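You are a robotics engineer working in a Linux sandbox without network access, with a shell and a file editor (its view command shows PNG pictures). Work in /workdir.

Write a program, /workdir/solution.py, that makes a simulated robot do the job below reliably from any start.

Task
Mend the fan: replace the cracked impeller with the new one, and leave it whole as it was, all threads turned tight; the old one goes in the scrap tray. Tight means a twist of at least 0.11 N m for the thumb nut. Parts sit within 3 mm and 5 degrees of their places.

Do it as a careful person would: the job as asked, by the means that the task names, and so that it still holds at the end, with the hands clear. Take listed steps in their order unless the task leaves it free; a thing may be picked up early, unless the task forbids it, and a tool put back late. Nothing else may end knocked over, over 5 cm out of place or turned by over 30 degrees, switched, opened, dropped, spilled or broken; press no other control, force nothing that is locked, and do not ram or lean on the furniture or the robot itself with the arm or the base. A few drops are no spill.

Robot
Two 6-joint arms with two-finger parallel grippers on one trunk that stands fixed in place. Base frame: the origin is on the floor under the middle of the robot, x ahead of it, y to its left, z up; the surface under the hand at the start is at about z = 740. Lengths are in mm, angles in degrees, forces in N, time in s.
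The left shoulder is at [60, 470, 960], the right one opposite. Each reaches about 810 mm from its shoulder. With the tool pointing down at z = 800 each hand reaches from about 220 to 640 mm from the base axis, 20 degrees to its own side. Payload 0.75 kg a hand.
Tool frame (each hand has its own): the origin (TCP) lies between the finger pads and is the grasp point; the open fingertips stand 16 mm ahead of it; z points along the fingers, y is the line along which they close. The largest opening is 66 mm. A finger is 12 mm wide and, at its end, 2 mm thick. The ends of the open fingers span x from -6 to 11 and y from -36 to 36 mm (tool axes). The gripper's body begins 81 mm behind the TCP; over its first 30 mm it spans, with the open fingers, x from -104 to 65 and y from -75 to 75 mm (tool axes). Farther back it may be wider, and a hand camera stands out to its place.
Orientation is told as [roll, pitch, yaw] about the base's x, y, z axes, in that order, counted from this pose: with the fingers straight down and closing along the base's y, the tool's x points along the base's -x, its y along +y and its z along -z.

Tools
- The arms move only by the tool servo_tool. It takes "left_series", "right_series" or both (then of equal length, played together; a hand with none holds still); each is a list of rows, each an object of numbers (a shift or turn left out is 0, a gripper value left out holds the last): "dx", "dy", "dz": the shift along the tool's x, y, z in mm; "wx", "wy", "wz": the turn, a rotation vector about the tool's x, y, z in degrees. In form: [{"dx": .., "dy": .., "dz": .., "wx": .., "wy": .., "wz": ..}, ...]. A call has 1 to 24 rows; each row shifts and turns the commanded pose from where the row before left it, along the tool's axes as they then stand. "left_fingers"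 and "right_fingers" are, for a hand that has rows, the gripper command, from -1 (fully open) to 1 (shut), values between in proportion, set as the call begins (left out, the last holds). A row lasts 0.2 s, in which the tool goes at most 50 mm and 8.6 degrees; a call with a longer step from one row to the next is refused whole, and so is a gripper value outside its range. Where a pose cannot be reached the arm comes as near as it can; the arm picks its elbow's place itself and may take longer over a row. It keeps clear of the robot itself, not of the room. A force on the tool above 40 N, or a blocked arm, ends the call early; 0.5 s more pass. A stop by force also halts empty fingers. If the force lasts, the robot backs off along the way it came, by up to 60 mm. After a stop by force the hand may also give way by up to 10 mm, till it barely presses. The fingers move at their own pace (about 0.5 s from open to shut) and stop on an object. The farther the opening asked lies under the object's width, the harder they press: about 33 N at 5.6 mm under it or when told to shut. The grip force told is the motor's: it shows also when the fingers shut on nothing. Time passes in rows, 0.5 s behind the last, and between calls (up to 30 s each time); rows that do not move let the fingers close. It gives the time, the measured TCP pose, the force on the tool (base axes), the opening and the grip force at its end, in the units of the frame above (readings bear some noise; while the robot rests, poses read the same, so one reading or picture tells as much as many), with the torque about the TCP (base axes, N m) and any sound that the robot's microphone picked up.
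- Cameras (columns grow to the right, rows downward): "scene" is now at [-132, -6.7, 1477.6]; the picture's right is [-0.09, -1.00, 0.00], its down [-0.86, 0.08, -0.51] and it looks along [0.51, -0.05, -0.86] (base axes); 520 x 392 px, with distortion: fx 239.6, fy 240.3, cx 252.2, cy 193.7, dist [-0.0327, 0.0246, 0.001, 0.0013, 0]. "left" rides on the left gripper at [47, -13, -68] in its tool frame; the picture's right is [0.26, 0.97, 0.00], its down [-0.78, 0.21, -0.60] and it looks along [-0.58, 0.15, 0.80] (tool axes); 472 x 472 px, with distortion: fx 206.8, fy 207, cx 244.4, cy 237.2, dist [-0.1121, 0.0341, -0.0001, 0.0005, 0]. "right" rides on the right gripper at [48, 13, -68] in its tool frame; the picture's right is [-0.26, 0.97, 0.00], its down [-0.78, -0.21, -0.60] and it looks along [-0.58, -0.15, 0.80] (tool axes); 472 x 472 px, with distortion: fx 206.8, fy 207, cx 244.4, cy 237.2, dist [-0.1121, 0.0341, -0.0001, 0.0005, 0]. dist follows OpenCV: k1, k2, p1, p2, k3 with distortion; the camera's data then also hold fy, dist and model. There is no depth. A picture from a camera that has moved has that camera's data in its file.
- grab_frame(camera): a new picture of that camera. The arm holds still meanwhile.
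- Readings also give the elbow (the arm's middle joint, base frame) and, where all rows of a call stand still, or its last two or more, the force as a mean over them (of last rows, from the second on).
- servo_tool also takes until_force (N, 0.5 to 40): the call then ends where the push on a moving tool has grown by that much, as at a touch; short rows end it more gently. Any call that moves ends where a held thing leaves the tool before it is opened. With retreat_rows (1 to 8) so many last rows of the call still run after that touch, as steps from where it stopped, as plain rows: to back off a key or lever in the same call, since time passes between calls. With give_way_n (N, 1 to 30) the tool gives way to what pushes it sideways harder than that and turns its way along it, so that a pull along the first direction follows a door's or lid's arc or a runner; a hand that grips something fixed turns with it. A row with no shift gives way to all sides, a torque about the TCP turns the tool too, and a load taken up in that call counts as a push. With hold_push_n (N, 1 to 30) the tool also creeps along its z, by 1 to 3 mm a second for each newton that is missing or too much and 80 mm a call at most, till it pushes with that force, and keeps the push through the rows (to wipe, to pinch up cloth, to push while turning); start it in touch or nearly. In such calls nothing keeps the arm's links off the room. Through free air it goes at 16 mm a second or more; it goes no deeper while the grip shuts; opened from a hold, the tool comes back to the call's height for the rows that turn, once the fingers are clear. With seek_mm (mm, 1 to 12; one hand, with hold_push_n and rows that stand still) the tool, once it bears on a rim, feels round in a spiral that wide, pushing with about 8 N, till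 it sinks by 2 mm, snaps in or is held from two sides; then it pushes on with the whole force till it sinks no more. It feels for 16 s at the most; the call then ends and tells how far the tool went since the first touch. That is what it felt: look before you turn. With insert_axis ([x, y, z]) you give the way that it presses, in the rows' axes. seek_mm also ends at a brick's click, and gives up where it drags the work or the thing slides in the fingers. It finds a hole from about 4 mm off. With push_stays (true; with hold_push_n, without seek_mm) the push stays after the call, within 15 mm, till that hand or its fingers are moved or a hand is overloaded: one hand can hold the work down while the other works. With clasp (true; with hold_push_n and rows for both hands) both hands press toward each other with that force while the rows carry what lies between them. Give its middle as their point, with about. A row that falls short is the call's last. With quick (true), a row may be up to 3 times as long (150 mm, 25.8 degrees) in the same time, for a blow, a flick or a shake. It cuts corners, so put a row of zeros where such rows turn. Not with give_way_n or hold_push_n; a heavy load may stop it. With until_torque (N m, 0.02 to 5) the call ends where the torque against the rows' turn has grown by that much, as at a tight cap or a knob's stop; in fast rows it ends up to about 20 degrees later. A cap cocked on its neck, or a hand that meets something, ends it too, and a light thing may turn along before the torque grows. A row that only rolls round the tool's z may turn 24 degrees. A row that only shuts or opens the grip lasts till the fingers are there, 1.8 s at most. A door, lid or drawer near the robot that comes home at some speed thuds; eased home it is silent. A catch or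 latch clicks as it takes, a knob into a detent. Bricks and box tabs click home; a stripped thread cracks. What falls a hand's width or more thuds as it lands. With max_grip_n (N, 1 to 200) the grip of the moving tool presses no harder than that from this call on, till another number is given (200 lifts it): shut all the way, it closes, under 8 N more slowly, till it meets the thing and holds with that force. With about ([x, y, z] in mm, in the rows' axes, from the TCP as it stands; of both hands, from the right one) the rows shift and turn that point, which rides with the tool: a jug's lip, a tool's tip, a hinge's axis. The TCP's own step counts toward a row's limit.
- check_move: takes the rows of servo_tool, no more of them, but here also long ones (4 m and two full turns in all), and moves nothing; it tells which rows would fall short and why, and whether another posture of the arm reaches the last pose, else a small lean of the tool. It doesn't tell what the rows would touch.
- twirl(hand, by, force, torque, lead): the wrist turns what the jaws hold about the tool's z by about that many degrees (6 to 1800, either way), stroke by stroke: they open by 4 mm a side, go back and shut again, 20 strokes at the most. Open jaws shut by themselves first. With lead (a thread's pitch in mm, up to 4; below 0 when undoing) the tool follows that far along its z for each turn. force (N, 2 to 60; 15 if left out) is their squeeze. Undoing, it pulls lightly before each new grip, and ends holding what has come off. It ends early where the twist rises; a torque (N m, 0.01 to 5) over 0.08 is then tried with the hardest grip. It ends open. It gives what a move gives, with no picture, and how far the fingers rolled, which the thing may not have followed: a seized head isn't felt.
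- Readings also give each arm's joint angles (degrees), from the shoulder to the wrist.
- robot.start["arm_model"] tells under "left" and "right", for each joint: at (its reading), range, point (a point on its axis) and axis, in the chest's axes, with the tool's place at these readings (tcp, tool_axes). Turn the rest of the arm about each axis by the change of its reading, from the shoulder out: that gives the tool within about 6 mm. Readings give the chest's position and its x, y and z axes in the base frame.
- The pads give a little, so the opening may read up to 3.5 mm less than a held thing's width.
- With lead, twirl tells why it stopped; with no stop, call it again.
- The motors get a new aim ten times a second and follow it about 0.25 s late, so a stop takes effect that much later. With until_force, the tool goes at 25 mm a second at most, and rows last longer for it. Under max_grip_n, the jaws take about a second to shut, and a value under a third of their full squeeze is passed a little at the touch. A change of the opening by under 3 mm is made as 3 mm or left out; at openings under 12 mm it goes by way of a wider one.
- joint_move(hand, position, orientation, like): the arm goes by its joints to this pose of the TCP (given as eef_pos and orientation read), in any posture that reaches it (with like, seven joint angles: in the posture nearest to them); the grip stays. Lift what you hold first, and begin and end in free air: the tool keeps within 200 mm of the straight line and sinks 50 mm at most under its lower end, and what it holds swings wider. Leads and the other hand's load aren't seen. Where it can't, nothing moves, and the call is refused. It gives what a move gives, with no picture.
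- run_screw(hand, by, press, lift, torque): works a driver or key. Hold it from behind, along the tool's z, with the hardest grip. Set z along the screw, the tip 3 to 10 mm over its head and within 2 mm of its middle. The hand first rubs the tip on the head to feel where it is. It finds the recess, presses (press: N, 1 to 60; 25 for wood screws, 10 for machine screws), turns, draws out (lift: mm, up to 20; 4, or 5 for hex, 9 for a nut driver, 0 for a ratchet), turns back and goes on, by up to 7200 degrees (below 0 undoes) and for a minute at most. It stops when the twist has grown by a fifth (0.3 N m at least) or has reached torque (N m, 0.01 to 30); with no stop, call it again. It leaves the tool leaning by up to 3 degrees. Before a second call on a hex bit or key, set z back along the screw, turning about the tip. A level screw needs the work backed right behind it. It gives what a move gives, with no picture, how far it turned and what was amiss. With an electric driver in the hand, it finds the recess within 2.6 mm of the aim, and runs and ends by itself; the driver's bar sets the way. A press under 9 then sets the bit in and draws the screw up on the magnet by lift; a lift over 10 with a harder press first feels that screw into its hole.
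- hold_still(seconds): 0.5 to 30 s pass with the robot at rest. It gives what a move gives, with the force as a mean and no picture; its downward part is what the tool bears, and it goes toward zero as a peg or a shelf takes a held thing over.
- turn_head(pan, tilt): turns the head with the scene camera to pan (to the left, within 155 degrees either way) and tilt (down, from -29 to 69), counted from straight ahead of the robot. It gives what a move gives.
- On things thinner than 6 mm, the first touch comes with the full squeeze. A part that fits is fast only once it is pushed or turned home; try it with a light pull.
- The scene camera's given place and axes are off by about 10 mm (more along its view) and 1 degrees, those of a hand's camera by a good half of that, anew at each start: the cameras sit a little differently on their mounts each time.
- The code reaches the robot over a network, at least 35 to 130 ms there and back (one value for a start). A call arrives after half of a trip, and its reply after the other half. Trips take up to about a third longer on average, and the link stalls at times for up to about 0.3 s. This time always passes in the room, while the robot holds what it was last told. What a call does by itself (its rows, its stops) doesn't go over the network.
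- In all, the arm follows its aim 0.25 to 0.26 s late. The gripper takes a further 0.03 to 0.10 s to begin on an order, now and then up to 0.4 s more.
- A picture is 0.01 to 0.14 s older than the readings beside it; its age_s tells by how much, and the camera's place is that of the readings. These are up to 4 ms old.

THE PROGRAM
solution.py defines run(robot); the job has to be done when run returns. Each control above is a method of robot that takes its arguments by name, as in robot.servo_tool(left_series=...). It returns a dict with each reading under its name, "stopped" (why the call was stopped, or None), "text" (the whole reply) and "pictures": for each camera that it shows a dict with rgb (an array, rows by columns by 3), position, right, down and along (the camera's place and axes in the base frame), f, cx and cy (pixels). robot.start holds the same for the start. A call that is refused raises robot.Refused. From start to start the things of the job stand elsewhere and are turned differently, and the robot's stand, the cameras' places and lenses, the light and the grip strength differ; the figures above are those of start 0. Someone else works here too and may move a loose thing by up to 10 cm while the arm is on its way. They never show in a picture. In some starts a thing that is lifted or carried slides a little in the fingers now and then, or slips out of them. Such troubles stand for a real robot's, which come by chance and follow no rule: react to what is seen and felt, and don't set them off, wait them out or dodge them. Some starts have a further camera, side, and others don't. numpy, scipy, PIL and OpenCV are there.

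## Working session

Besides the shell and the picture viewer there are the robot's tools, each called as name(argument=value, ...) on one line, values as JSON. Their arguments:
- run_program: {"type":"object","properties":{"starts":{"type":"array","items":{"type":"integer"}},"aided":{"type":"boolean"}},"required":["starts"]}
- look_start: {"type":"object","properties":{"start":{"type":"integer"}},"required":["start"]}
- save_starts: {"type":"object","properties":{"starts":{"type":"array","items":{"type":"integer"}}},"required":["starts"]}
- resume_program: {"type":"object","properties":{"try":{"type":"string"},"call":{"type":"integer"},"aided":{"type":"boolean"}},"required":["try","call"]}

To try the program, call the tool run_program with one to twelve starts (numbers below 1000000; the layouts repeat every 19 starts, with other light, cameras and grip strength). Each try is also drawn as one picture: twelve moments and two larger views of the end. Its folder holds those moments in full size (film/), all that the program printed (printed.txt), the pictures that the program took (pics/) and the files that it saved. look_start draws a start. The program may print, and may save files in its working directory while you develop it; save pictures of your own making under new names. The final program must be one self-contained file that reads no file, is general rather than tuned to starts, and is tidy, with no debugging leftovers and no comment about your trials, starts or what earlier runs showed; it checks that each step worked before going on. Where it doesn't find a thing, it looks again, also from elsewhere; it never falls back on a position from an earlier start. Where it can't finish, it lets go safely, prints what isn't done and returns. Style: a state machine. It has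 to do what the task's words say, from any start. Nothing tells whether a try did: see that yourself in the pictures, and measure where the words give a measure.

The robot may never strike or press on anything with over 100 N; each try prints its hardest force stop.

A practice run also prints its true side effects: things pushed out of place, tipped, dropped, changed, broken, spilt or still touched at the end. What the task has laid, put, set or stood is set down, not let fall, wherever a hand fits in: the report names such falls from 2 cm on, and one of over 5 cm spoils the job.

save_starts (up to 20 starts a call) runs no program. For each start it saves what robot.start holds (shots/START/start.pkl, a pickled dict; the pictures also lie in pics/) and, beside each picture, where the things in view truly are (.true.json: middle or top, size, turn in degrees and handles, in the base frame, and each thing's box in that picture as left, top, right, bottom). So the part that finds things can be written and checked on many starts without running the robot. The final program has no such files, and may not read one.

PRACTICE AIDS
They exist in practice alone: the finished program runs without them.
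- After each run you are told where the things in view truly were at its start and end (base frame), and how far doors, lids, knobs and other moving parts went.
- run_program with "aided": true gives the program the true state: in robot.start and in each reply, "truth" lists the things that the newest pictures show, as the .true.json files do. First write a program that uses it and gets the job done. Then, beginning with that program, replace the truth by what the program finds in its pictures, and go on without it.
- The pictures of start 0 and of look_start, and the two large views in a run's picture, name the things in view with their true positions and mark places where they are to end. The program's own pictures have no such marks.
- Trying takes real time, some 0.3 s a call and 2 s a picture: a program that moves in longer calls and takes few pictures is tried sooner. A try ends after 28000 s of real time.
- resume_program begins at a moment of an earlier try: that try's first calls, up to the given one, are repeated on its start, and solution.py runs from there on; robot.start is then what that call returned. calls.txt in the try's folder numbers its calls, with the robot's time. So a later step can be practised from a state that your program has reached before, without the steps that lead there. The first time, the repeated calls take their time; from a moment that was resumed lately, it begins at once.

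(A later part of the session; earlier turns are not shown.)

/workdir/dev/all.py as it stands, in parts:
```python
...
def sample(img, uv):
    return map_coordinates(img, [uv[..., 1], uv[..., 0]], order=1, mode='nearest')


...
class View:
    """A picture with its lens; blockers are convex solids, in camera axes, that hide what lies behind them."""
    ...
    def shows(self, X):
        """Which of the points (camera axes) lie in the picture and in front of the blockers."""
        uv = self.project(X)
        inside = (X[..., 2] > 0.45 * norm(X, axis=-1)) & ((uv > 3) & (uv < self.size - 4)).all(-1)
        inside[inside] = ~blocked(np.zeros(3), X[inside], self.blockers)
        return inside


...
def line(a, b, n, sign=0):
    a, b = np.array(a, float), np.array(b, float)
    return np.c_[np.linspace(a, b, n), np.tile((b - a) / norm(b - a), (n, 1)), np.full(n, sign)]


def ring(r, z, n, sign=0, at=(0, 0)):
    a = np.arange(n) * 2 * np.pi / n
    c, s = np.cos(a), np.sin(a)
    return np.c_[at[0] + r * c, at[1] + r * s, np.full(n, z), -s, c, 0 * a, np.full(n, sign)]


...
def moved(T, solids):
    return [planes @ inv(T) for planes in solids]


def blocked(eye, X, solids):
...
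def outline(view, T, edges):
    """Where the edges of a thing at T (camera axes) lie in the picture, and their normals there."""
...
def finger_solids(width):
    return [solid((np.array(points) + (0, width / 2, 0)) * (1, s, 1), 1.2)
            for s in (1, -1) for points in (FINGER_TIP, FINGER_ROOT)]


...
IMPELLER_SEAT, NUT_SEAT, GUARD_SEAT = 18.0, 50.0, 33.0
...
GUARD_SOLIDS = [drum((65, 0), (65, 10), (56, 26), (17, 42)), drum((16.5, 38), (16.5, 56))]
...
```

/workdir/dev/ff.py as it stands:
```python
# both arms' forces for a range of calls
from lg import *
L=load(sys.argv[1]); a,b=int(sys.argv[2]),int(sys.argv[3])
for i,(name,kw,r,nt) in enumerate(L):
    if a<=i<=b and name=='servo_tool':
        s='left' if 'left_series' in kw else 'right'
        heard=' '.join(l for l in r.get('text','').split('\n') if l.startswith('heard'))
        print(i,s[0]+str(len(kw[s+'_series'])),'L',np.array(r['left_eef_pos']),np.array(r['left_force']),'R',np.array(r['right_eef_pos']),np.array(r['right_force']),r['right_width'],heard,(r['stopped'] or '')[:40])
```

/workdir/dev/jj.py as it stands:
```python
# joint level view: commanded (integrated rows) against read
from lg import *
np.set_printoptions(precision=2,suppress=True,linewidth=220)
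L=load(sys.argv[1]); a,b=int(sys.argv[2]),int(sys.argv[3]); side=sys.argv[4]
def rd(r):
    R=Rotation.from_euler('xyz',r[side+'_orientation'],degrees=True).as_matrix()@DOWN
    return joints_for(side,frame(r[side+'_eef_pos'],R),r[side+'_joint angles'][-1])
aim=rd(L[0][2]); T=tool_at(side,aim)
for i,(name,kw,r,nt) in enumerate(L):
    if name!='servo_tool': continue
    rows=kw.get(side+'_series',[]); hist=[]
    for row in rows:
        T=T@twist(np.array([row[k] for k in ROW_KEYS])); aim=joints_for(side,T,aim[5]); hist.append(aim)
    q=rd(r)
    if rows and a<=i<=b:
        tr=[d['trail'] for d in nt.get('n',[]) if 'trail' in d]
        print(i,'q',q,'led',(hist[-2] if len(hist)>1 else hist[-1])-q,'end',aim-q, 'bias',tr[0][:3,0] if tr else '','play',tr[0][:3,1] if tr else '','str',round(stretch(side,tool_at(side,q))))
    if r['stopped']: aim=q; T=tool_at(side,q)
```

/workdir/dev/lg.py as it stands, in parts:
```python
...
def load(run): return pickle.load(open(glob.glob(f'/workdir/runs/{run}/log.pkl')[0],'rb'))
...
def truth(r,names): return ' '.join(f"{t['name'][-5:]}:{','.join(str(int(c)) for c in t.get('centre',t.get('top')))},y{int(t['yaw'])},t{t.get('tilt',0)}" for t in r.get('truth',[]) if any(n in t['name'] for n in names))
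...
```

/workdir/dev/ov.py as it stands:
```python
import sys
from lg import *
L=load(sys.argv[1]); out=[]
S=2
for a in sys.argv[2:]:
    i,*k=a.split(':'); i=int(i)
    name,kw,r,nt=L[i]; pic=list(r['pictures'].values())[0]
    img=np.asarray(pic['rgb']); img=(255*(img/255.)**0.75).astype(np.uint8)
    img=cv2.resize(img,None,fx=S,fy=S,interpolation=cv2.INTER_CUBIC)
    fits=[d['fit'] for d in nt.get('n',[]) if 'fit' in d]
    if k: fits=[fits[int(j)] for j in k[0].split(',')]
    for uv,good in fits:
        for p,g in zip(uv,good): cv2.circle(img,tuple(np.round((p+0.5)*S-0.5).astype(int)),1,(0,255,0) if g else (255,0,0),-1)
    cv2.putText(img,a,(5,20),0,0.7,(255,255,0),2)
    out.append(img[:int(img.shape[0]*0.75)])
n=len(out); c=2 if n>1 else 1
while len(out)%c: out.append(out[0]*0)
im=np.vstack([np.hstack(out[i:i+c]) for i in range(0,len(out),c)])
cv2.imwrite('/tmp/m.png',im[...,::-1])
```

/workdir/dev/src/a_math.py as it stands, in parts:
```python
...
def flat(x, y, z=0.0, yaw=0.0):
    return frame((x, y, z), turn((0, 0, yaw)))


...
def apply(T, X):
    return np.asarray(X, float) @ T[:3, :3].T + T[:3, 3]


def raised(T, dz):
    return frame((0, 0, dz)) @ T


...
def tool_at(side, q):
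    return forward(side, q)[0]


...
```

run_program(starts=[0,1,2,3,4,5], aided=true)

```text
start 0: the program ran to its end; ended at 318 s after 186 calls; force stops 0; side effects: fan housing is still touched; fan nut is still touched; picture: runs/018_start0/film.png
truly, at the start (base frame, mm): fan housing middle [441.0, -162.0, 768.0], turned -146.0 degrees; new impeller middle [499.0, -401.0, 756.0], turned -47.0 degrees; thumb nut middle [441.0, -162.0, 797.0], turned -146.0 degrees; fan guard middle [441.0, -162.0, 801.0], turned -146.0 degrees; cracked impeller middle [440.0, -163.0, 774.0], turned -146.0 degrees; fan scrap top [470.0, 188.0, 744.0], turned -116.0 degrees; scrap tray middle [470.0, 188.0, 752.0], turned -116.0 degrees
truly, at the end (base frame, mm): fan housing middle [400.0, -80.0, 768.0], turned 161.0 degrees; new impeller middle [499.0, -401.0, 756.0], turned -47.0 degrees; thumb nut middle [400.0, -80.0, 802.0], turned 26.0 degrees; fan guard middle [370.0, -249.0, 768.0], turned 158.0 degrees; cracked impeller middle [399.0, -79.0, 774.0], turned 161.0 degrees; scrap tray middle [470.0, 188.0, 752.0], turned -116.0 degrees
undo_nut: stopped in row 6 (right hand): the arm was blocked
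   at call 186
real 358 calls 186 cpu 5

start 1: the program ran to its end; ended at 279 s after 158 calls; force stops 1, the hardest at 40 N; side effects: fan housing is still touched; fan nut is still touched; picture: runs/018_start1/film.png
truly, at the start (base frame, mm): fan housing middle [473.0, -42.0, 768.0], turned -67.0 degrees; new impeller middle [517.0, -302.0, 756.0], turned 33.0 degrees; thumb nut middle [473.0, -42.0, 797.0], turned -67.0 degrees; fan guard middle [473.0, -42.0, 801.0], turned -67.0 degrees; cracked impeller middle [474.0, -44.0, 774.0], turned -67.0 degrees; fan scrap top [384.0, 333.0, 744.0], turned -124.0 degrees; scrap tray middle [384.0, 333.0, 752.0], turned -124.0 degrees
truly, at the end (base frame, mm): fan housing middle [404.0, -62.0, 770.0], turned -83.0 degrees; new impeller middle [517.0, -302.0, 756.0], turned 33.0 degrees; thumb nut middle [404.0, -62.0, 802.0], turned -107.0 degrees; fan guard middle [351.0, -291.0, 768.0], turned -95.0 degrees; cracked impeller middle [404.0, -64.0, 776.0], turned -83.0 degrees; fan scrap top [384.0, 333.0, 744.0], turned -124.0 degrees; scrap tray middle [384.0, 333.0, 752.0], turned -124.0 degrees; leaflet middle [791.0, 80.0, 873.0], turned -91.0 degrees
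undo_nut: the fan is not where it was
   at call 158
real 294 calls 158 cpu 6

start 2: the program ran to its end; ended at 355 s after 200 calls; force stops 1, the hardest at 40 N; side effects: none; picture: runs/018_start2/film.png
truly, at the start (base frame, mm): fan housing middle [406.0, -72.0, 768.0], turned -103.0 degrees; new impeller middle [605.0, -328.0, 756.0], turned -45.0 degrees; thumb nut middle [406.0, -72.0, 797.0], turned -103.0 degrees; fan guard middle [406.0, -72.0, 801.0], turned -103.0 degrees; cracked impeller middle [406.0, -74.0, 774.0], turned -103.0 degrees; fan scrap top [441.0, 309.0, 744.0], turned -59.0 degrees
truly, at the end (base frame, mm): fan housing middle [403.0, -74.0, 768.0], turned -105.0 degrees; new impeller middle [605.0, -328.0, 756.0], turned -45.0 degrees; thumb nut middle [526.0, -216.0, 747.0], turned 24.0 degrees; fan guard middle [369.0, -297.0, 768.0], turned -122.0 degrees; cracked impeller middle [403.0, -76.0, 774.0], turned -105.0 degrees; scrap tray middle [441.0, 309.0, 752.0], turned -59.0 degrees; leaflet middle [835.0, -36.0, 873.0], turned -97.0 degrees
scrap_old: the fingers landed on something at the cracked impeller
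   at call 200
real 376 calls 200 cpu 6

start 3: the program ran to its end; ended at 113 s after 57 calls; force stops 0; side effects: none; picture: runs/018_start3/film.png
truly, at the start (base frame, mm): fan housing middle [446.0, 49.0, 768.0], turned -111.0 degrees; new impeller middle [456.0, -224.0, 756.0], turned -4.0 degrees; thumb nut middle [446.0, 49.0, 797.0], turned -111.0 degrees; fan guard middle [446.0, 49.0, 801.0], turned -111.0 degrees; cracked impeller middle [446.0, 48.0, 774.0], turned -111.0 degrees; fan scrap top [530.0, 404.0, 744.0], turned -57.0 degrees; scrap tray middle [530.0, 404.0, 752.0], turned -57.0 degrees
truly, at the end (base frame, mm): fan housing middle [354.0, -22.0, 768.0], turned -100.0 degrees; new impeller middle [456.0, -224.0, 756.0], turned -4.0 degrees; thumb nut middle [354.0, -22.0, 797.0], turned -99.0 degrees; fan guard middle [354.0, -22.0, 801.0], turned -100.0 degrees; cracked impeller middle [354.0, -23.0, 774.0], turned -99.0 degrees; fan scrap top [530.0, 404.0, 744.0], turned -57.0 degrees; scrap tray middle [530.0, 404.0, 752.0], turned -57.0 degrees
pull_guard: row 1 steps farther than a row can; nothing moved
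   at call 56
real 100 calls 56 cpu 4

start 4: the program ran to its end; ended at 913 s after 512 calls; force stops 0; side effects: fan guard is still touched; picture: runs/018_start4/film.png
truly, at the start (base frame, mm): fan housing middle [495.0, -95.0, 768.0], turned -83.0 degrees; new impeller middle [547.0, -339.0, 756.0], turned -74.0 degrees; fan guard middle [495.0, -95.0, 801.0], turned -83.0 degrees; cracked impeller middle [495.0, -96.0, 774.0], turned -83.0 degrees; fan scrap top [447.0, 286.0, 744.0], turned -86.0 degrees; scrap tray middle [447.0, 286.0, 752.0], turned -86.0 degrees
truly, at the end (base frame, mm): fan housing middle [404.0, -59.0, 768.0], turned -85.0 degrees; new impeller middle [405.0, -60.0, 774.0], turned -43.0 degrees; thumb nut middle [404.0, -59.0, 797.0], turned 73.0 degrees; fan guard middle [404.0, -58.0, 842.0], turned -85.0 degrees; cracked impeller middle [445.0, 285.0, 760.0], turned -51.0 degrees; fan scrap top [447.0, 286.0, 744.0], turned -86.0 degrees; scrap tray middle [447.0, 286.0, 752.0], turned -86.0 degrees
fit_guard: the guard does not sit in the fingers as it should
   at call 512
real 969 calls 512 cpu 11

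start 5: the program ran to its end; ended at 296 s after 168 calls; force stops 0; side effects: fan nut is still touched; fan housing is still touched; picture: runs/018_start5/film.png
truly, at the start (base frame, mm): fan housing middle [443.0, 14.0, 768.0], turned -87.0 degrees; new impeller middle [565.0, -234.0, 756.0], turned 121.0 degrees; thumb nut middle [443.0, 14.0, 797.0], turned -87.0 degrees; fan guard middle [443.0, 14.0, 801.0], turned -87.0 degrees; cracked impeller middle [444.0, 13.0, 774.0], turned -87.0 degrees; fan scrap top [575.0, 282.0, 744.0], turned -123.0 degrees; scrap tray middle [575.0, 282.0, 752.0], turned -123.0 degrees
truly, at the end (base frame, mm): fan housing middle [380.0, -38.0, 771.0], turned -89.0 degrees; new impeller middle [565.0, -234.0, 756.0], turned 121.0 degrees; thumb nut middle [380.0, -37.0, 804.0], turned -178.0 degrees; fan guard middle [381.0, -270.0, 768.0], turned -108.0 degrees; cracked impeller middle [380.0, -39.0, 777.0], turned -90.0 degrees; fan scrap top [575.0, 282.0, 744.0], turned -123.0 degrees; scrap tray middle [575.0, 282.0, 752.0], turned -123.0 degrees
undo_nut: the fan is not where it was
   at call 168
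real 335 calls 168 cpu 6
```

```bash
cd /workdir/dev && echo S0; python3 lg.py 018_start0 150 186 n housing nut | cut -c1-230; python3 ff.py 018_start0 176 186; echo S1;  python3 lg.py 018_start1 128 158 n housing nut | cut -c1-230; python3 ff.py 018_start1 146 158
```

```text
S0
156 R share=0.97 obj=(413.4 -60.3 740.0 y-11.6) height=(thumb nut 0.98 [ 0.1  0.  53.3]) using:410,-60,768,y171,t0 b nut:410,-60,800,y-70,t0
160 r5 F[-1.4 -1.5 -4.9] w22.3 rise=(2 0.32 -4.90)   using:409,-61,768,y171,t0 b nut:409,-61,801,y-133,t0
161 r5 F[-2.6 -3.3 -7.2] w22.3 rise=(4 0.32 -7.20)   using:409,-61,768,y171,t0 b nut:409,-61,801,y-133,t0
167 R share=0.98 obj=(412.5 -60.9 740.0 y-12.2) height=(thumb nut 0.96 [-0.  -0.  53.9]) using:409,-61,768,y171,t0 b nut:409,-61,801,y-133,t0
178 r5 F[-2.1 -2.5 -3.2] w23.2 rise=(2 -0.09 -3.20)   using:408,-63,768,y170,t0 b nut:408,-62,802,y168,t0
179 r5 F[-1.6 -3.  -5.5] w23.2 rise=(4 0.02 -5.50)   using:408,-62,768,y170,t0 b nut:408,-62,802,y168,t0
180 r5 F[ 2.7  2.  -0.1] w23.2 rise=(6 0.02 -0.10)   using:408,-63,768,y170,t0 b nut:408,-63,802,y168,t0
181 r5 F[7.9 8.5 0. ] w23.2 rise=(8 0.01 0.00)   using:408,-63,768,y170,t0 b nut:408,-63,802,y168,t0
184 R gauge=(0.85 [-0.   0.2  1.   0.1  0.2 -0. ]) share=0.85 obj=(409.8 -64.0 740.0 y-14.3) using:406,-64,768,y169,t0 b nut:406,-64,802,y21,t0
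186 r13 F[-0.6 -1.5  1.2] w22.3 trouble=stopped in row 6 (right hand): the arm was blocked  stopped in row 6 (right hand): the arm was blocked; the commanded pose is now the measured one using:400,-80,768,y161,t0 b nut:400,-80,802
176 r4 L [351.3   9.3 765.1] [-1.2  1.3 27. ] R [408.5 -57.2 814. ] [3.2 3.5 0.2] 23.2  
177 r16 L [351.4   9.3 765.1] [-1.6  1.7 28.3] R [409.8 -58.3 814.7] [-0.4 -0.4 -0.4] 23.2  
178 r5 L [351.    9.1 765. ] [ 0.4 -1.  25.2] R [408.9 -59.2 814.6] [-2.1 -2.5 -3.2] 23.2  
179 r5 L [350.9   9.  765. ] [-0.1 -0.1 26.1] R [408.9 -59.2 814.7] [-1.6 -3.  -5.5] 23.2  
180 r5 L [350.9   9.  765. ] [ 0.8 -0.9 23.6] R [408.7 -59.3 814.7] [ 2.7  2.  -0.1] 23.2  
181 r5 L [350.9   8.9 765. ] [ 0.5 -1.4 25.2] R [408.6 -59.6 814.7] [7.9 8.5 0. ] 23.2  
182 r5 L [350.3   8.5 765.1] [ 2.2 -3.6 21.4] R [406.1 -61.8 814.6] [ 3.8  5.3 -1. ] 23.2  
183 r8 L [350.6   8.7 765. ] [ 0.   1.  25.7] R [404.6 -62.2 814.7] [-0.5  0.  -6.3] 22.9  
185 r6 L [349.1   7.2 765.5] [-1.3  1.  28.4] R [399.3 -65.7 816.7] [  1.7   2.9 -14.6] 22.9  
186 r13 L [349.4   6.4 765.6] [0.4 0.  2.3] R [398.6 -79.3 814.4] [-0.6 -1.5  1.2] 22.3  stopped in row 6 (right hand): the arm w
S1
133 R share=0.95 obj=(411.4 -60.2 740.0 y-81.8) height=(thumb nut 0.94 [-0.1  0.2 51. ]) using:409,-60,768,y-80,t0 b nut:409,-60,798,y-139,t0
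141 R share=0.96 obj=(411.0 -60.1 740.0 y-81.9) height=(thumb nut 0.80 [ 0.   0.  51.8]) using:409,-60,768,y-80,t0 b nut:409,-60,799,y161,t0
149 R share=0.97 obj=(410.6 -60.3 740.0 y-82.3) height=(thumb nut 0.77 [-0.  -0.  52.5]) using:408,-60,768,y-81,t0 b nut:408,-60,799,y98,t0
152 r5 F[2.9 4.3 2.9] w22.3 rise=(2 0.11 2.90)   using:408,-60,768,y-81,t0 b nut:408,-60,800,y40,t0
153 r5 F[ 0.4  2.3 -2.8] w22.3 rise=(4 1.05 -2.80)   using:407,-60,769,y-81,t1 b nut:407,-60,801,y41,t1
154 r5 F[ 2.7  4.6 -4.5] w22.2 rise=(6 1.38 -4.50)   using:406,-61,769,y-82,t1 b nut:406,-60,802,y41,t1
155 r5 F[ 4.8  6.1 -3.4] w22.2 rise=(8 1.37 -3.40)   using:406,-61,769,y-82,t1 b nut:406,-60,802,y42,t1
158 R gauge=(0.95 [-0.2  0.6  0.4 -0.2  0.1 -0. ]) share=0.45 obj=(408.2 -64.5 740.0 y-82.9) share=0.29 obj=(407.9 -67.6 740.0 y-83.5) trouble=the fan is not where it was using:404,-62,770,y-83,t1 b nut:404,-62,802,y-107,t1
146 r4 L [347.3  14.  761.2] [ 1.9 -2.4 24.4] R [406.8 -49.5 812.4] [ 0.7  0.3 -0.6] 40.0  
147 r3 L [347.3  14.  761.2] [ 1.2 -3.7 25.8] R [406.8 -49.4 812.1] [2.3 2.7 0.2] 40.0  
148 r16 L [347.3  14.  761.1] [ 1.9 -2.6 24.9] R [406.4 -49.8 812. ] [-1.3 -0.9 -1.4] 40.0  
150 r4 L [347.3  14.  761.1] [ 1.3 -2.2 26.2] R [406.2 -49.6 812.2] [-1.6 -0.9 -0.3] 22.6  
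151 r16 L [347.3  14.  761.1] [ 0.9 -0.8 25.4] R [406.5 -49.9 813. ] [0.4 0.3 0. ] 22.3  
152 r5 L [347.3  14.1 761.1] [ 3.5 -5.  23. ] R [406.  -50.1 813.1] [2.9 4.3 2.9] 22.3  
153 r5 L [347.2  14.1 761. ] [ 1.6 -1.1 25.3] R [405.4 -49.9 814. ] [ 0.4  2.3 -2.8] 22.3  
154 r5 L [347.2  14.1 760.9] [ 0.6 -2.6 24.9] R [404.6 -50.5 814.3] [ 2.7  4.6 -4.5] 22.2  
155 r5 L [347.2  14.1 760.9] [ 1.5 -2.3 24.7] R [404.6 -50.4 814.3] [ 4.8  6.1 -3.4] 22.2  
156 r5 L [346.9  13.9 761. ] [ 2.1 -3.1 24.7] R [402.7 -51.5 814.9] [ 4.9  6.5 -5.8] 22.2  
157 r8 L [346.7  13.8 760.9] [-0.4 -1.3 26. ] R [402.2 -51.9 814.5] [  1.4   2.3 -10.3] 22.2  
```

```bash
cd /workdir/dev && python3 jj.py 018_start0 168 186 right | cut -c1-200;  python3 lg.py 018_start0 176 186 a | cut -c1-200; python3 -c "
from lg import *
L=load('018_start0')
for i in (179,180,181): print(L[i][2]['right_torque'], L[i][2]['text'][:300])
"
```

```text
168 q [ 50.07  46.7   65.26  -0.91  67.09 150.32] led [ 0.07 -1.78  0.37  0.82  0.14  0.07] end [ 0.06 -1.04 -0.02  0.64  0.25  0.05] bias [ 0.05 -0.72 -0.17] play [0.19 0.78 0.4 ] str 540
169 q [ 50.08  46.46  65.56  -1.08  67.3  150.89] led [ 0.05 -1.67  0.12  0.8   0.19 -0.46] end [ 0.04 -0.89 -0.28  0.8   0.11 -0.49] bias [ 0.05 -0.75 -0.19] play [0.19 0.79 0.39] str 539
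170 q [ 50.08  46.48  64.85  -1.09  67.63 150.29] led [ 0.04 -1.73  0.01  1.01 -0.1   0.02] end [ 0.06 -0.94  0.41  0.82 -0.19  0.04] bias [ 0.05 -0.78 -0.07] play [0.19 0.8  0.35] str 541
171 q [ 50.08  46.38  65.06  -1.11  67.75 150.6 ] led [ 0.05 -1.68  0.67  1.07 -0.42 -0.19] end [ 0.05 -0.87  0.32  0.87 -0.34 -0.21] bias [ 0.05 -0.8  -0.  ] play [0.19 0.81 0.37] str 540
172 q [ 50.05  46.36  65.38  -0.71  67.2  150.52] led [ 0.08 -1.68  0.44  0.72  0.05 -0.18] end [ 0.09 -0.87  0.07  0.51  0.15 -0.15] bias [ 0.05 -0.81  0.01] play [0.19 0.81 0.38] str 539
173 q [ 50.13  46.38  65.34  -1.18  67.77 150.56] led [ 0.21 -1.71  0.49  0.74 -0.3  -0.2 ] end [ 0.02 -0.9   0.12  0.94 -0.39 -0.18] bias [ 0.04 -0.82  0.02] play [0.19 0.81 0.38] str 540
174 q [ 50.05  46.25  65.73  -0.84  67.58 150.47] led [-0.11 -1.59  0.13  0.84 -0.31 -0.13] end [ 0.08 -0.78 -0.25  0.67 -0.24 -0.11] bias [ 0.05 -0.82 -0.02] play [0.18 0.81 0.37] str 539
175 q [ 50.14  46.24  65.38  -0.86  67.35 150.57] led [ 0.18  0.05 -0.32  0.52 -0.12 -0.18] end [ 0.   -0.76  0.05  0.68 -0.04 -0.2 ] bias [ 0.04 -0.8  -0.  ] play [0.18 0.82 0.36] str 539
176 q [ 50.12  46.22  65.42  -0.86  67.33 150.55] led [ 0.02 -0.75  0.01  0.68 -0.02 -0.18] end [ 0.02 -0.75  0.01  0.68 -0.02 -0.18] bias  play  str 539
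177 q [  50.02   46.08   65.55   -1.11   67.23 -149.05] led [ 0.12 -0.6  -0.12  0.92  0.08 17.83] end [ 0.12 -0.6  -0.12  0.92  0.08 -0.95] bias  play  str 539
178 q [  50.08   46.12   65.49   -1.22   67.66 -149.06] led [ 0.07 -1.83 -0.39  1.03 -0.22 -0.94] end [-0.01 -1.02 -0.03  0.83 -0.29 -0.13] bias [ 0.04 -0.8  -0.  ] play [0.18 0.82 0.36] str 539
179 q [  50.08   46.12   65.48   -1.22   67.68 -148.96] led [-0.19 -1.99 -0.48  1.    0.02 -0.23] end [-0.01 -1.17 -0.11  0.83 -0.05 -0.24] bias [ 0.04 -0.8  -0.  ] play [0.18 0.82 0.36] str 539
180 q [  50.07   46.14   65.44   -1.16   67.79 -148.89] led [-0.18 -2.18 -0.53  0.94  0.17 -0.33] end [-0.   -1.36 -0.17  0.78  0.1  -0.31] bias [ 0.04 -0.8  -0.  ] play [0.18 0.82 0.36] str 539
181 q [  50.06   45.91   65.88   -1.18   67.35 -148.89] led [-0.17 -2.11 -1.07  0.96  0.87 -0.34] end [ 0.   -1.29 -0.71  0.8   0.8  -0.31] bias [ 0.04 -0.8  -0.  ] play [0.18 0.82 0.36] str 538
182 q [  50.11   45.81   66.08   -1.16   68.06 -148.85] led [-0.04 -2.19 -0.94  0.78  0.29 -0.35] end [-0.01 -1.37 -0.57  0.7   0.21 -0.18] bias [ 0.04 -0.92 -0.13] play [0.18 0.84 0.4 ] str 538
183 q [50.18 45.79 66.1  -1.08 68.4  -0.33] led [ -0.08  -1.34  -0.6    0.61  -0.13 -18.3 ] end [-0.08 -1.34 -0.6   0.61 -0.13  0.33] bias  play  str 538
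185 q [50.38 45.75 65.8  -1.08 70.65 -0.06] led [-0.28 -3.27 -1.21  0.61  0.33  0.06] end [-0.16 -2.43 -0.81  0.72  0.24 -0.41] bias [ 0.04 -1.1  -0.29] play [0.18 0.87 0.43] str 538
186 q [48.82 43.3  70.95  0.76 67.35 -0.28] led [-22.57  -0.53  -4.21  -0.76   2.06  -0.35] end [-22.39  -1.4   -3.78  -0.93   1.96  -0.33] bias  play  str 525
176 r4 [408.5 -57.2 814. ] F[3.2 3.5 0.2] w23.2    
177 r16 [409.8 -58.3 814.7] F[-0.4 -0.4 -0.4] w23.2    
178 r5 F[-2.1 -2.5 -3.2] w23.2 goal=(414.0 -61.2 817.4 y18.8) pose=(413.0 -62.1 815.4 y18.9) rise=(2 -0.09 -3.20)   
179 r5 F[-1.6 -3.  -5.5] w23.2 goal=(414.0 -61.2 819.4 y18.8) pose=(413.0 -62.1 815.5 y18.8) rise=(4 0.02 -5.50)   
180 r5 F[ 2.7  2.  -0.1] w23.2 goal=(414.0 -61.2 821.4 y18.8) pose=(412.8 -62.2 815.5 y18.7) rise=(6 0.02 -0.10)   
181 r5 F[7.9 8.5 0. ] w23.2 goal=(414.0 -61.2 823.4 y18.8) pose=(412.8 -62.5 815.5 y18.7) rise=(8 0.01 0.00)   
182 r5 F[ 3.8  5.3 -1. ] w23.2 goal=(412.8 -62.5 823.5 y18.7) pose=(410.2 -64.6 815.4 y18.7)   
183 r8 [404.6 -62.2 814.7] F[-0.5  0.  -6.3] w22.9    
184 R gauge=(0.85 [-0.   0.2  1.   0.1  0.2 -0. ]) share=0.85 obj=(409.8 -64.0 740.0 y-14.3) 
185 r6 F[  1.7   2.9 -14.6] w22.9 goal=(408.5 -64.3 834.5 y-129.8) pose=(403.1 -67.7 817.2 y-129.8)   
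186 r13 [398.6 -79.3 814.4] F[-0.6 -1.5  1.2] w22.3 trouble=stopped in row 6 (right hand): the arm was blocked  stopped in row 6 (right hand): the arm was blocked; the commanded pose is now the measur
[0.21, -0.04, -0.01] time: 307.9
left_eef_pos: [350.9, 9.0, 765.0]
left_orientation: [16.6, 31.2, 151.8]
left_force: [-0.1, -0.1, 26.1]
left_torque: [-0.1, -0.1, -0.03]
left_width: 0.0
left_grip_force: 24.3
left_joint angles: [57.6, 38.9, 0.0, 100.3, 2.5, 5.8, -157.6]
left_elbow: [186.0, 272.2, 1155.9]
right_eef_pos: [4
[0.17, 0.05, 0.0] time: 309.5
left_eef_pos: [350.9, 9.0, 765.0]
left_orientation: [16.6, 31.2, 151.8]
left_force: [0.8, -0.9, 23.6]
left_torque: [-0.1, -0.09, 0.01]
left_width: 0.0
left_grip_force: 24.2
left_joint angles: [57.6, 38.9, 0.0, 100.3, 2.5, 5.8, -157.6]
left_elbow: [186.0, 272.2, 1155.9]
right_eef_pos: [40
[-0.16, 0.13, -0.02] time: 311.1
left_eef_pos: [350.9, 8.9, 765.0]
left_orientation: [16.6, 31.2, 151.8]
left_force: [0.5, -1.4, 25.2]
left_torque: [-0.04, -0.07, -0.01]
left_width: 0.0
left_grip_force: 23.5
left_joint angles: [57.7, 38.9, 0.0, 100.3, 2.5, 5.7, -157.6]
left_elbow: [186.0, 272.2, 1155.9]
right_eef_pos: [
```

```bash
cd /workdir/dev && for r in 016_start0 017_start0 018_start2 018_start4; do echo $r; python3 lg.py $r 80 260 n | grep "thumb nut\|rise=" | sed -E 's/.*height=\(thumb nut ([0-9.]+) \[.* ([0-9.]+) ?\]\).*/H\2/; s/.*rise=\(([0-9]+) ([-0-9.]+) .*/r\1:\2/' | tr '\n' ' '; echo; done; python3 lg.py 018_start4 235 512 n | cut -c1-200 | sed -E 's/ +$//' | head -120
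```

```text
016_start0
H49.8 H49.8 H50.6 H51.7 H52.5 H53.2 r2:0.21 r4:0.21 r6:0.32 H54. r2:0.11 r4:0.22 r6:0.34 r8:1.96 H55.1 r2:5.93 r4:7.35 r6:5.54 r8:8.66 
017_start0
H49.7 H49.8 H50.9 H51.5 H52.1 H53. r2:0.43 r4:0.64 H54.2 r2:0.01 r4:0.04 H55.2 r2:1.12 r4:2.21 r6:4.15 r8:3.64 
018_start2
H49.6 H49.6 H50.6 H51.3 H52.3 H53.1 r2:0.19 r4:0.19 r6:0.66 H53.9 r2:-0.01 r4:0.09 r6:-0.02 r8:0.16 H54.9 r2:3.20 r4:3.27 r6:5.27 r8:7.38 
018_start4
H49.7 H49.9 H50.7 H51.5 H52.4 H53.4 r2:0.67 r4:1.00 r6:2.17 H54. r2:0.48 r4:1.19 r6:1.49 H54.8 r2:2.81 r4:3.37 r6:4.79 r8:5.70 
240 L spot=(scrap tray 0.94 (454.0 279.0 740.0 y5.0))
242 L spot=(fan 0.86 (412.0 -75.0 740.0 y95.0)) share=1.00 obj=(408.9 -64.0 740.0 y-84.0)
245 L share=1.00 obj=(408.7 -63.6 740.0 y-83.9)
254 L share=0.94 obj=(408.7 -63.5 740.0 y-84.0)
257 L gauge=(0.74 [ 0.1  0.2  0.6 -0.2  0.1  0. ]) share=1.00 obj=(409.0 -64.6 740.0 y-83.9)
278 L spot=(scrap tray 0.90 (460.0 276.0 740.0 y5.0)) spot=(cracked impeller 0.72 (451.0 276.0 740.0 y0.0)) state=fit_new
283 R spot=(new impeller 0.71 (550.0 -342.0 740.0 y0.0)) share=0.94 obj=(549.9 -341.3 740.0 y-0.0)
286 R share=0.82 obj=(549.7 -341.3 740.0 y-0.0)
291 R share=0.80 obj=(549.3 -341.4 740.0 y-0.0)
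299 R gauge=(0.65 [-0.1  0.1  0.2  0.1 -0.3 -0. ]) share=1.00 obj=(411.5 -61.2 740.0 y-82.7)
302 R gauge=(0.67 [ 0.1 -0.1 -0.3 -0.  -0.1  0. ]) share=1.00 obj=(411.6 -61.1 740.0 y-82.7)
314 r5 F[ 2.5  3.  -1. ] w24.9 insert=((0.00 0.00) 45.25)
330 r5 F[-2.2 -2.   3.6] w24.9 down=18.11
335 R share=1.00 obj=(412.7 -59.8 740.0 y-82.7) height=(new impeller 0.76 [-0.2  0.1 18.4]) state=do_up_nut
341 L share=1.00 obj=(411.7 -63.5 740.0 y-83.5)
357 R spot=(thumb nut 0.88 (283.0 -201.0 740.0 y0.0)) share=1.00 obj=(282.7 -200.4 740.0 y129.1)
360 R share=1.00 obj=(282.7 -200.3 740.0 y129.1)
365 R share=1.00 obj=(282.6 -200.1 740.0 y129.1)
379 R gauge=(0.85 [-0.3  0.4 -0.1  0.1  0.1 -0. ]) share=1.00 obj=(413.4 -60.3 740.0 y-82.8)
383 R gauge=(0.97 [ 0.   0.2  0.1 -0.  -0.1 -0. ]) share=0.99 obj=(413.6 -60.2 740.0 y-82.8)
398 r5 F[-0.8 -1.4  1.4] w22.2 insert=((0.00 0.00) 55.12)
401 r5 F[ 1.6  2.4 -2.5] w22.2 rise=(2 0.11 -2.50)
402 r5 F[ 1.8  1.7 -5.8] w22.2 rise=(4 -0.00 -5.80)
403 r5 F[ 1.   2.1 -6.5] w22.2 rise=(6 0.27 -6.50)
409 R share=0.99 obj=(413.2 -60.8 740.0 y-83.7) height=(thumb nut 0.84 [-0.  -0.1 54.6])
416 r1 F[-2.  -0.7 -0.5] w23.4 twist=(0.03 0.28 129.72)
421 R share=0.98 obj=(412.8 -61.3 740.0 y-84.1) height=(thumb nut 0.87 [-0.  -0.  53.9])
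430 r1 F[0.9 1.7 0. ] w22.2 twist=(0.00 0.23 129.77)
435 R share=0.98 obj=(412.5 -61.1 740.0 y-84.1) height=(thumb nut 0.85 [ 0.  -0.  53.1])
441 r1 F[-4.1 -4.4 -0.1] w22.2 twist=(0.01 0.23 129.77)
446 R share=0.99 obj=(412.5 -61.4 740.0 y-84.2) height=(thumb nut 0.88 [-0.   0.1 52.4])
453 r1 F[ 0.8  1.  -0.2] w23.1 twist=(0.02 0.24 129.76)
458 R share=0.99 obj=(411.7 -61.7 740.0 y-84.6) height=(thumb nut 0.94 [ 0.1  0.1 51.7])
465 r1 F[ 1.   1.4 -0.4] w23.7 twist=(0.02 -0.12 130.12)
470 R share=0.97 obj=(411.8 -62.0 740.0 y-84.8) height=(thumb nut 0.87 [-0.1  0.1 51. ])
473 r12 F[-1.6 -1.4  0.2] w22.8   stopped in row 9 (right hand): the torque grew by the amount asked; the commanded pose is now the measured one
479 r1 F[-1.2 -2.   0.6] w22.8 twist=(0.02 0.57 91.92)
483 r1 F[-3.7 -5.1 -0.4] w22.8 twist=(0.45 3.00 97.48)
489 R share=0.99 obj=(410.8 -62.0 740.0 y-84.8) height=(thumb nut 1.00 [ 0.1 -0.  50.3])
491 l11 F[ 0.2  1.2 -0.2] w0.0 state=fit_guard
498 R spot=(guard 0.76 (379.0 -300.0 740.0 y0.0)) share=0.92 obj=(379.6 -299.5 740.0 y-104.1)
501 R share=0.94 obj=(380.0 -300.0 740.0 y-104.9)
506 R share=0.91 obj=(380.1 -299.9 740.0 y-104.9)
512 R gauge=(0.41 [-0.3  0.2  2.2  0.1  1.5  0. ]) trouble=the guard does not sit in the fingers as it should
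```

```bash
cd /workdir/dev && python3 -c "
from lg import *
L=load('018_start4')
for i in range(470,490):
    n,kw,r,nt=L[i]
    if n=='servo_tool':
        s='left' if 'left_series' in kw else 'right'
        print(i,s[0],len(kw[s+'_series']),round(sum(x['wz'] for x in kw[s+'_series']),1),r['time'],'q6',r['right_joint angles'][-1],'T',r['right_torque'],'w',r['right_width'],r['right_grip_force'],truth(r,['nut','housing','new']),[l for l in r['text'].split('\n') if l.startswith('heard')])
print(L[473][2]['text'][-600:])
"; python3 ov.py 018_start4 512 506
```

```text
471 r 4 -0.0 836.4 q6 -149.6 T [0.14, -0.08, 0.03] w 23.7 33.2 using:404,-59,768,y-85,t0 eller:406,-59,774,y-42,t0 b nut:404,-59,798,y-33,t0 []
472 r 24 186.7 845.5 q6 36.4 T [0.23, -0.21, 0.06] w 23.7 33.2 using:404,-59,768,y-85,t0 eller:405,-59,774,y-42,t0 b nut:404,-59,797,y140,t0 []
473 r 12 93.3 847.8 q6 92.4 T [0.02, -0.14, -0.01] w 22.8 33.2 using:404,-59,768,y-85,t0 eller:405,-60,774,y-43,t0 b nut:404,-59,797,y78,t0 []
474 l 3 0.0 849.0 q6 92.2 T [0.08, -0.23, -0.03] w 22.8 32.7 using:404,-59,768,y-85,t0 eller:405,-60,774,y-43,t0 b nut:404,-59,797,y78,t0 []
475 l 3 0.0 850.2 q6 92.1 T [-0.13, 0.03, 0.01] w 22.8 32.9 using:404,-59,768,y-85,t0 eller:405,-60,774,y-43,t0 b nut:404,-59,797,y78,t0 []
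476 l 3 -0.1 851.4 q6 92.0 T [-0.08, 0.06, -0.02] w 22.8 32.7 using:404,-59,768,y-85,t0 eller:405,-60,774,y-43,t0 b nut:404,-59,797,y78,t0 []
477 r 1 -0.0 852.2 q6 91.9 T [-0.04, 0.09, 0.02] w 22.8 32.7 using:404,-59,768,y-85,t0 eller:405,-60,774,y-43,t0 b nut:404,-59,797,y78,t0 []
478 r 1 -0.0 853.0 q6 91.8 T [0.17, -0.19, 0.03] w 22.8 33.2 using:404,-59,768,y-85,t0 eller:405,-60,774,y-43,t0 b nut:404,-59,797,y78,t0 []
479 r 1 -0.0 853.8 q6 91.8 T [0.02, -0.01, 0.02] w 22.8 32.8 using:404,-59,768,y-85,t0 eller:405,-60,774,y-43,t0 b nut:404,-59,797,y78,t0 []
480 r 3 8.0 855.0 q6 96.7 T [0.11, 0.03, 0.54] w 22.8 33.6 using:404,-59,768,y-85,t0 eller:405,-60,774,y-43,t0 b nut:404,-59,797,y73,t0 []
481 r 1 -0.0 855.8 q6 97.0 T [0.19, -0.17, 0.46] w 22.8 32.7 using:404,-59,768,y-85,t0 eller:405,-60,774,y-43,t0 b nut:404,-59,797,y73,t0 []
482 r 1 -0.0 856.6 q6 97.2 T [0.16, -0.09, 0.45] w 22.8 32.7 using:404,-59,768,y-85,t0 eller:405,-60,774,y-43,t0 b nut:404,-59,797,y73,t0 []
483 r 1 -0.0 857.4 q6 97.4 T [0.13, -0.15, 0.43] w 22.8 32.8 using:404,-59,768,y-85,t0 eller:405,-60,774,y-43,t0 b nut:404,-59,797,y73,t0 []
484 r 1 -1.5 858.2 q6 97.4 T [-0.27, 0.13, 0.15] w 22.8 33.1 using:404,-59,768,y-85,t0 eller:405,-60,774,y-43,t0 b nut:404,-59,797,y73,t0 []
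485 r 3 -1.7 859.4 q6 97.4 T [0.02, -0.12, -0.06] w 22.8 33.1 using:404,-59,768,y-85,t0 eller:405,-60,774,y-43,t0 b nut:404,-59,797,y73,t0 []
486 r 4 0.0 861.0 q6 96.9 T [0.05, -0.08, 0.01] w 40.8 0.1 using:404,-59,768,y-85,t0 eller:405,-60,774,y-43,t0 b nut:404,-59,797,y73,t0 []
487 r 3 -0.5 862.2 q6 96.4 T [0.01, -0.03, -0.01] w 40.8 0.0 using:404,-59,768,y-85,t0 eller:405,-60,774,y-43,t0 b nut:404,-59,797,y73,t0 []
488 r 9 -0.2 864.6 q6 95.8 T [0.01, 0.01, -0.02] w 40.8 0.1 using:404,-59,768,y-85,t0 eller:405,-60,774,y-43,t0 b nut:404,-59,797,y73,t0 []
 1153.9]
right_eef_pos: [404.7, -59.8, 809.4]
right_orientation: [-1.2, -2.3, -40.8]
right_force: [-1.6, -1.4, 0.2]
right_torque: [0.02, -0.14, -0.01]
right_width: 22.8
right_grip_force: 33.2
right_joint angles: [50.8, 47.4, 0.0, 64.2, -2.3, 69.6, 92.4]
right_elbow: [225.2, -267.9, 1119.1]
right joints allow a turn about the tool's z of: [80.0, -260.0]
chest position: [-0.2, -0.1, 959.9]
chest axes: [[1.0, 0.0, 0.0002], [0.0, 1.0, 0.0], [-0.0002, 0.0, 1.0]]
head pan, tilt: [0.0, 55.0]
stopped in row 9 (right hand): the torque grew by the amount asked; the commanded pose is now the measured one
```

View /tmp/m.png

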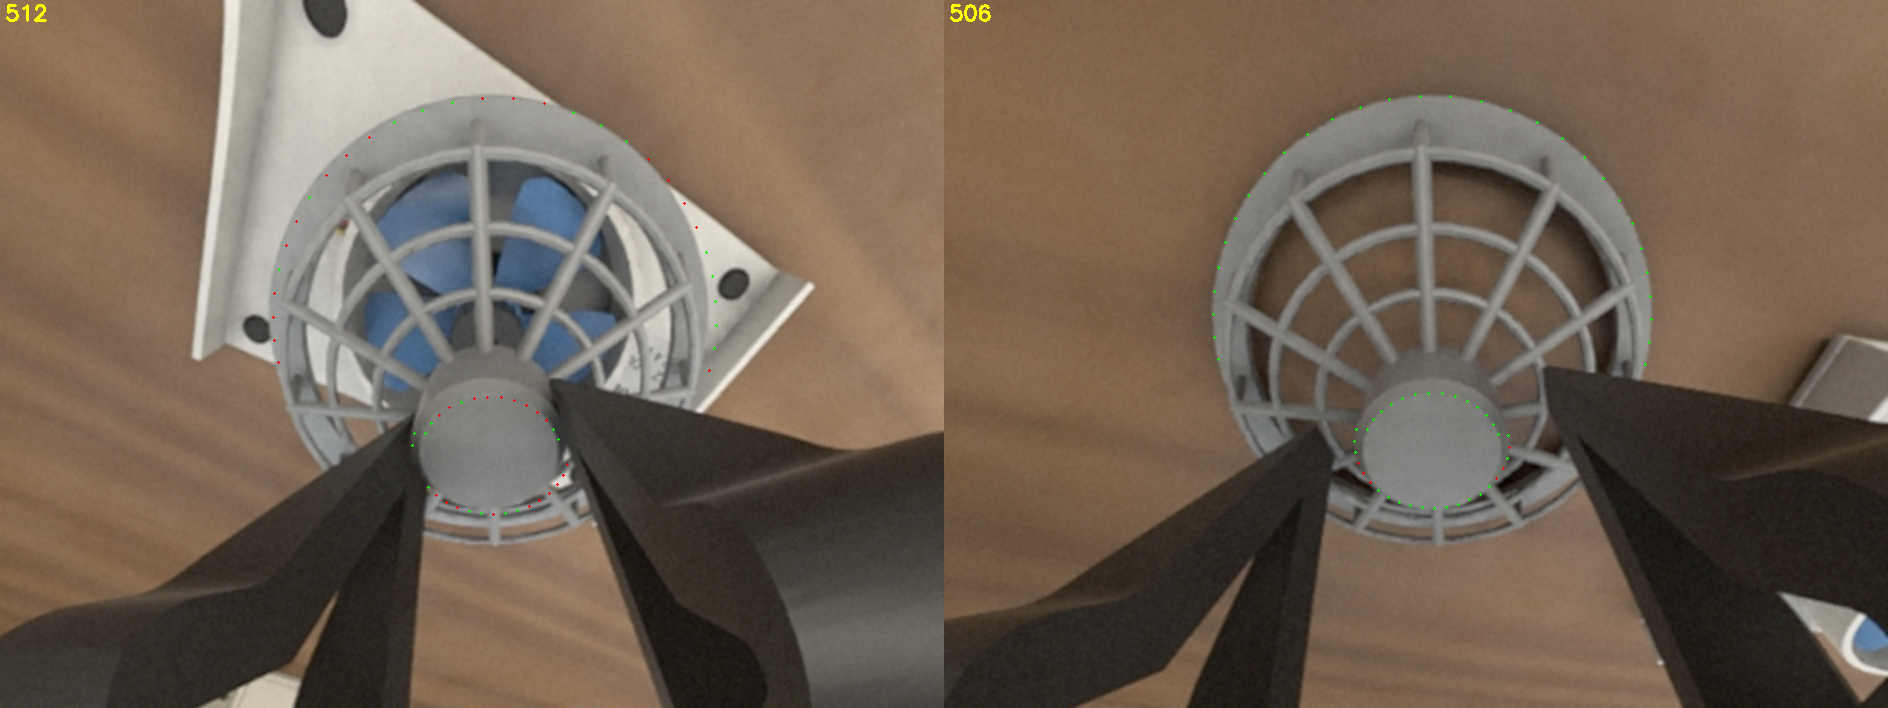

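```bash
cd /workdir/dev && cat > cams.py <<'E'
from lg import *
def cam(L,i):
    name,kw,r,nt=L[i]; n=nt['n']; d0=[d for d in n if 'offset' in d][0]
    tr=[d for d in n if 'obj' in d]
    v=View(r['pictures'][kw['camera']]); v.blockers=moved(inv(d0['mount']),finger_solids(d0['width']))
    if not tr: return v,tool_at(d0['side'],d0['q']+d0['offset'])@d0['mount'],None,d0
    C=tool_at(d0['side'],d0['q']+d0['offset']+tr[-1]['x'][:6])@d0['mount']
    return v,C,tr[-1],d0
E
cat > an5.py <<'E'
from cams import *
from scipy.optimize import minimize
np.set_printoptions(precision=2)
V=[]
for run in ['018_start0','018_start1','018_start2','018_start4','018_start5']:
    L=load(run)
    for i,(name,kw,r,nt) in enumerate(L):
        if any(d.get('state')=='undo_nut' for d in nt.get('n',[])): break
        if name=='grab_frame' and kw['camera']!='scene':
            v,C,tr,d0=cam(L,i)
            if tr and tr['name']=='fan' and tr['share']>.85: V.append((v,inv(C)@raised(tr['obj'],GUARD_SEAT)))
print(len(V), [np.round(inv(T)[:3,3]) for v,T in V[:8]])
def wire(eye,e,w):
    n=np.cross(e[:,3:6],e[:,:3]-eye); n/=norm(n,axis=1)[:,None]
    return [np.c_[e[:,:3]+s*w*n,e[:,3:]] for s in (1,-1)]
def score(e,w):
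    tot=0
    for v,T in V:
        eye=inv(T)[:3,3]; img=v.rgb[...,2]; e2=e[v.shows(apply(T,e[:,:3]))&~blocked(eye,e[:,:3],GUARD_SOLIDS[1:])]
        if len(e2)<5: continue
        for s,ee in zip((1,-1),wire(eye,e2,w)):
            X,uv,nr=outline(v,T,ee); tot+=np.clip(abs(sample(img,uv+.7*nr)-sample(img,uv-.7*nr)),0,25).sum()/len(e)
    return tot/len(V)
for r0 in (29,43,57):
    best=max((score(ring(r,z,48),1.3),r,z) for r in np.arange(r0-5,r0+5.1,1) for z in np.arange(18,42,1.5))
    res=minimize(lambda p:-score(ring(p[0],p[1],120),p[2]),[best[1],best[2],1.3],method='Nelder-Mead',options=dict(xatol=.02,fatol=.01,initial_simplex=np.array([best[1],best[2],1.3])+np.vstack([np.zeros(3),np.diag([.5,.7,.2])])))
    print(best,res.x,res.fun)
def spokes(z0,z1,ph=0): return np.vstack([line(apply(flat(0,0,0,a+ph),(22,0,z0)),apply(flat(0,0,0,a+ph),(54,0,z1)),8) for a in range(0,360,30)])
best=max((score(spokes(a,b),1.4),a,b) for a in np.arange(26,44,2) for b in np.arange(20,40,2))
res=minimize(lambda p:-score(spokes(p[0],p[1],p[3]),p[2]),[best[1],best[2],1.4,0.1],method='Nelder-Mead',options=dict(xatol=.02,fatol=.01)); print(best,res.x,res.fun)
E
time python3 an5.py
```

```text
33 [array([-30.,  -6., 213.]), array([-47.,   3., 162.]), array([-48.,   3., 133.]), array([-32., -37., 222.]), array([-54.,  57., 183.]), array([-42.,  33., 207.]), array([-36.,  33., 165.]), array([-36.,  33., 134.])]
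(np.float32(29.421873), np.float64(27.0), np.float64(37.5)) [27.26 36.54  1.03] -32.26919937133789
(np.float32(32.35301), np.float64(39.0), np.float64(33.0)) [39.16 33.08  1.02] -37.30979919433594
(np.float32(23.780981), np.float64(52.0), np.float64(30.0)) [52.11 30.25  0.9 ] -28.445043563842773
(np.float32(31.289236), np.int64(38), np.int64(28)) [37.71 28.82  1.33  0.1 ] -31.428741455078125
real	0m13.626s
user	0m13.421s
sys	0m0.229s
```

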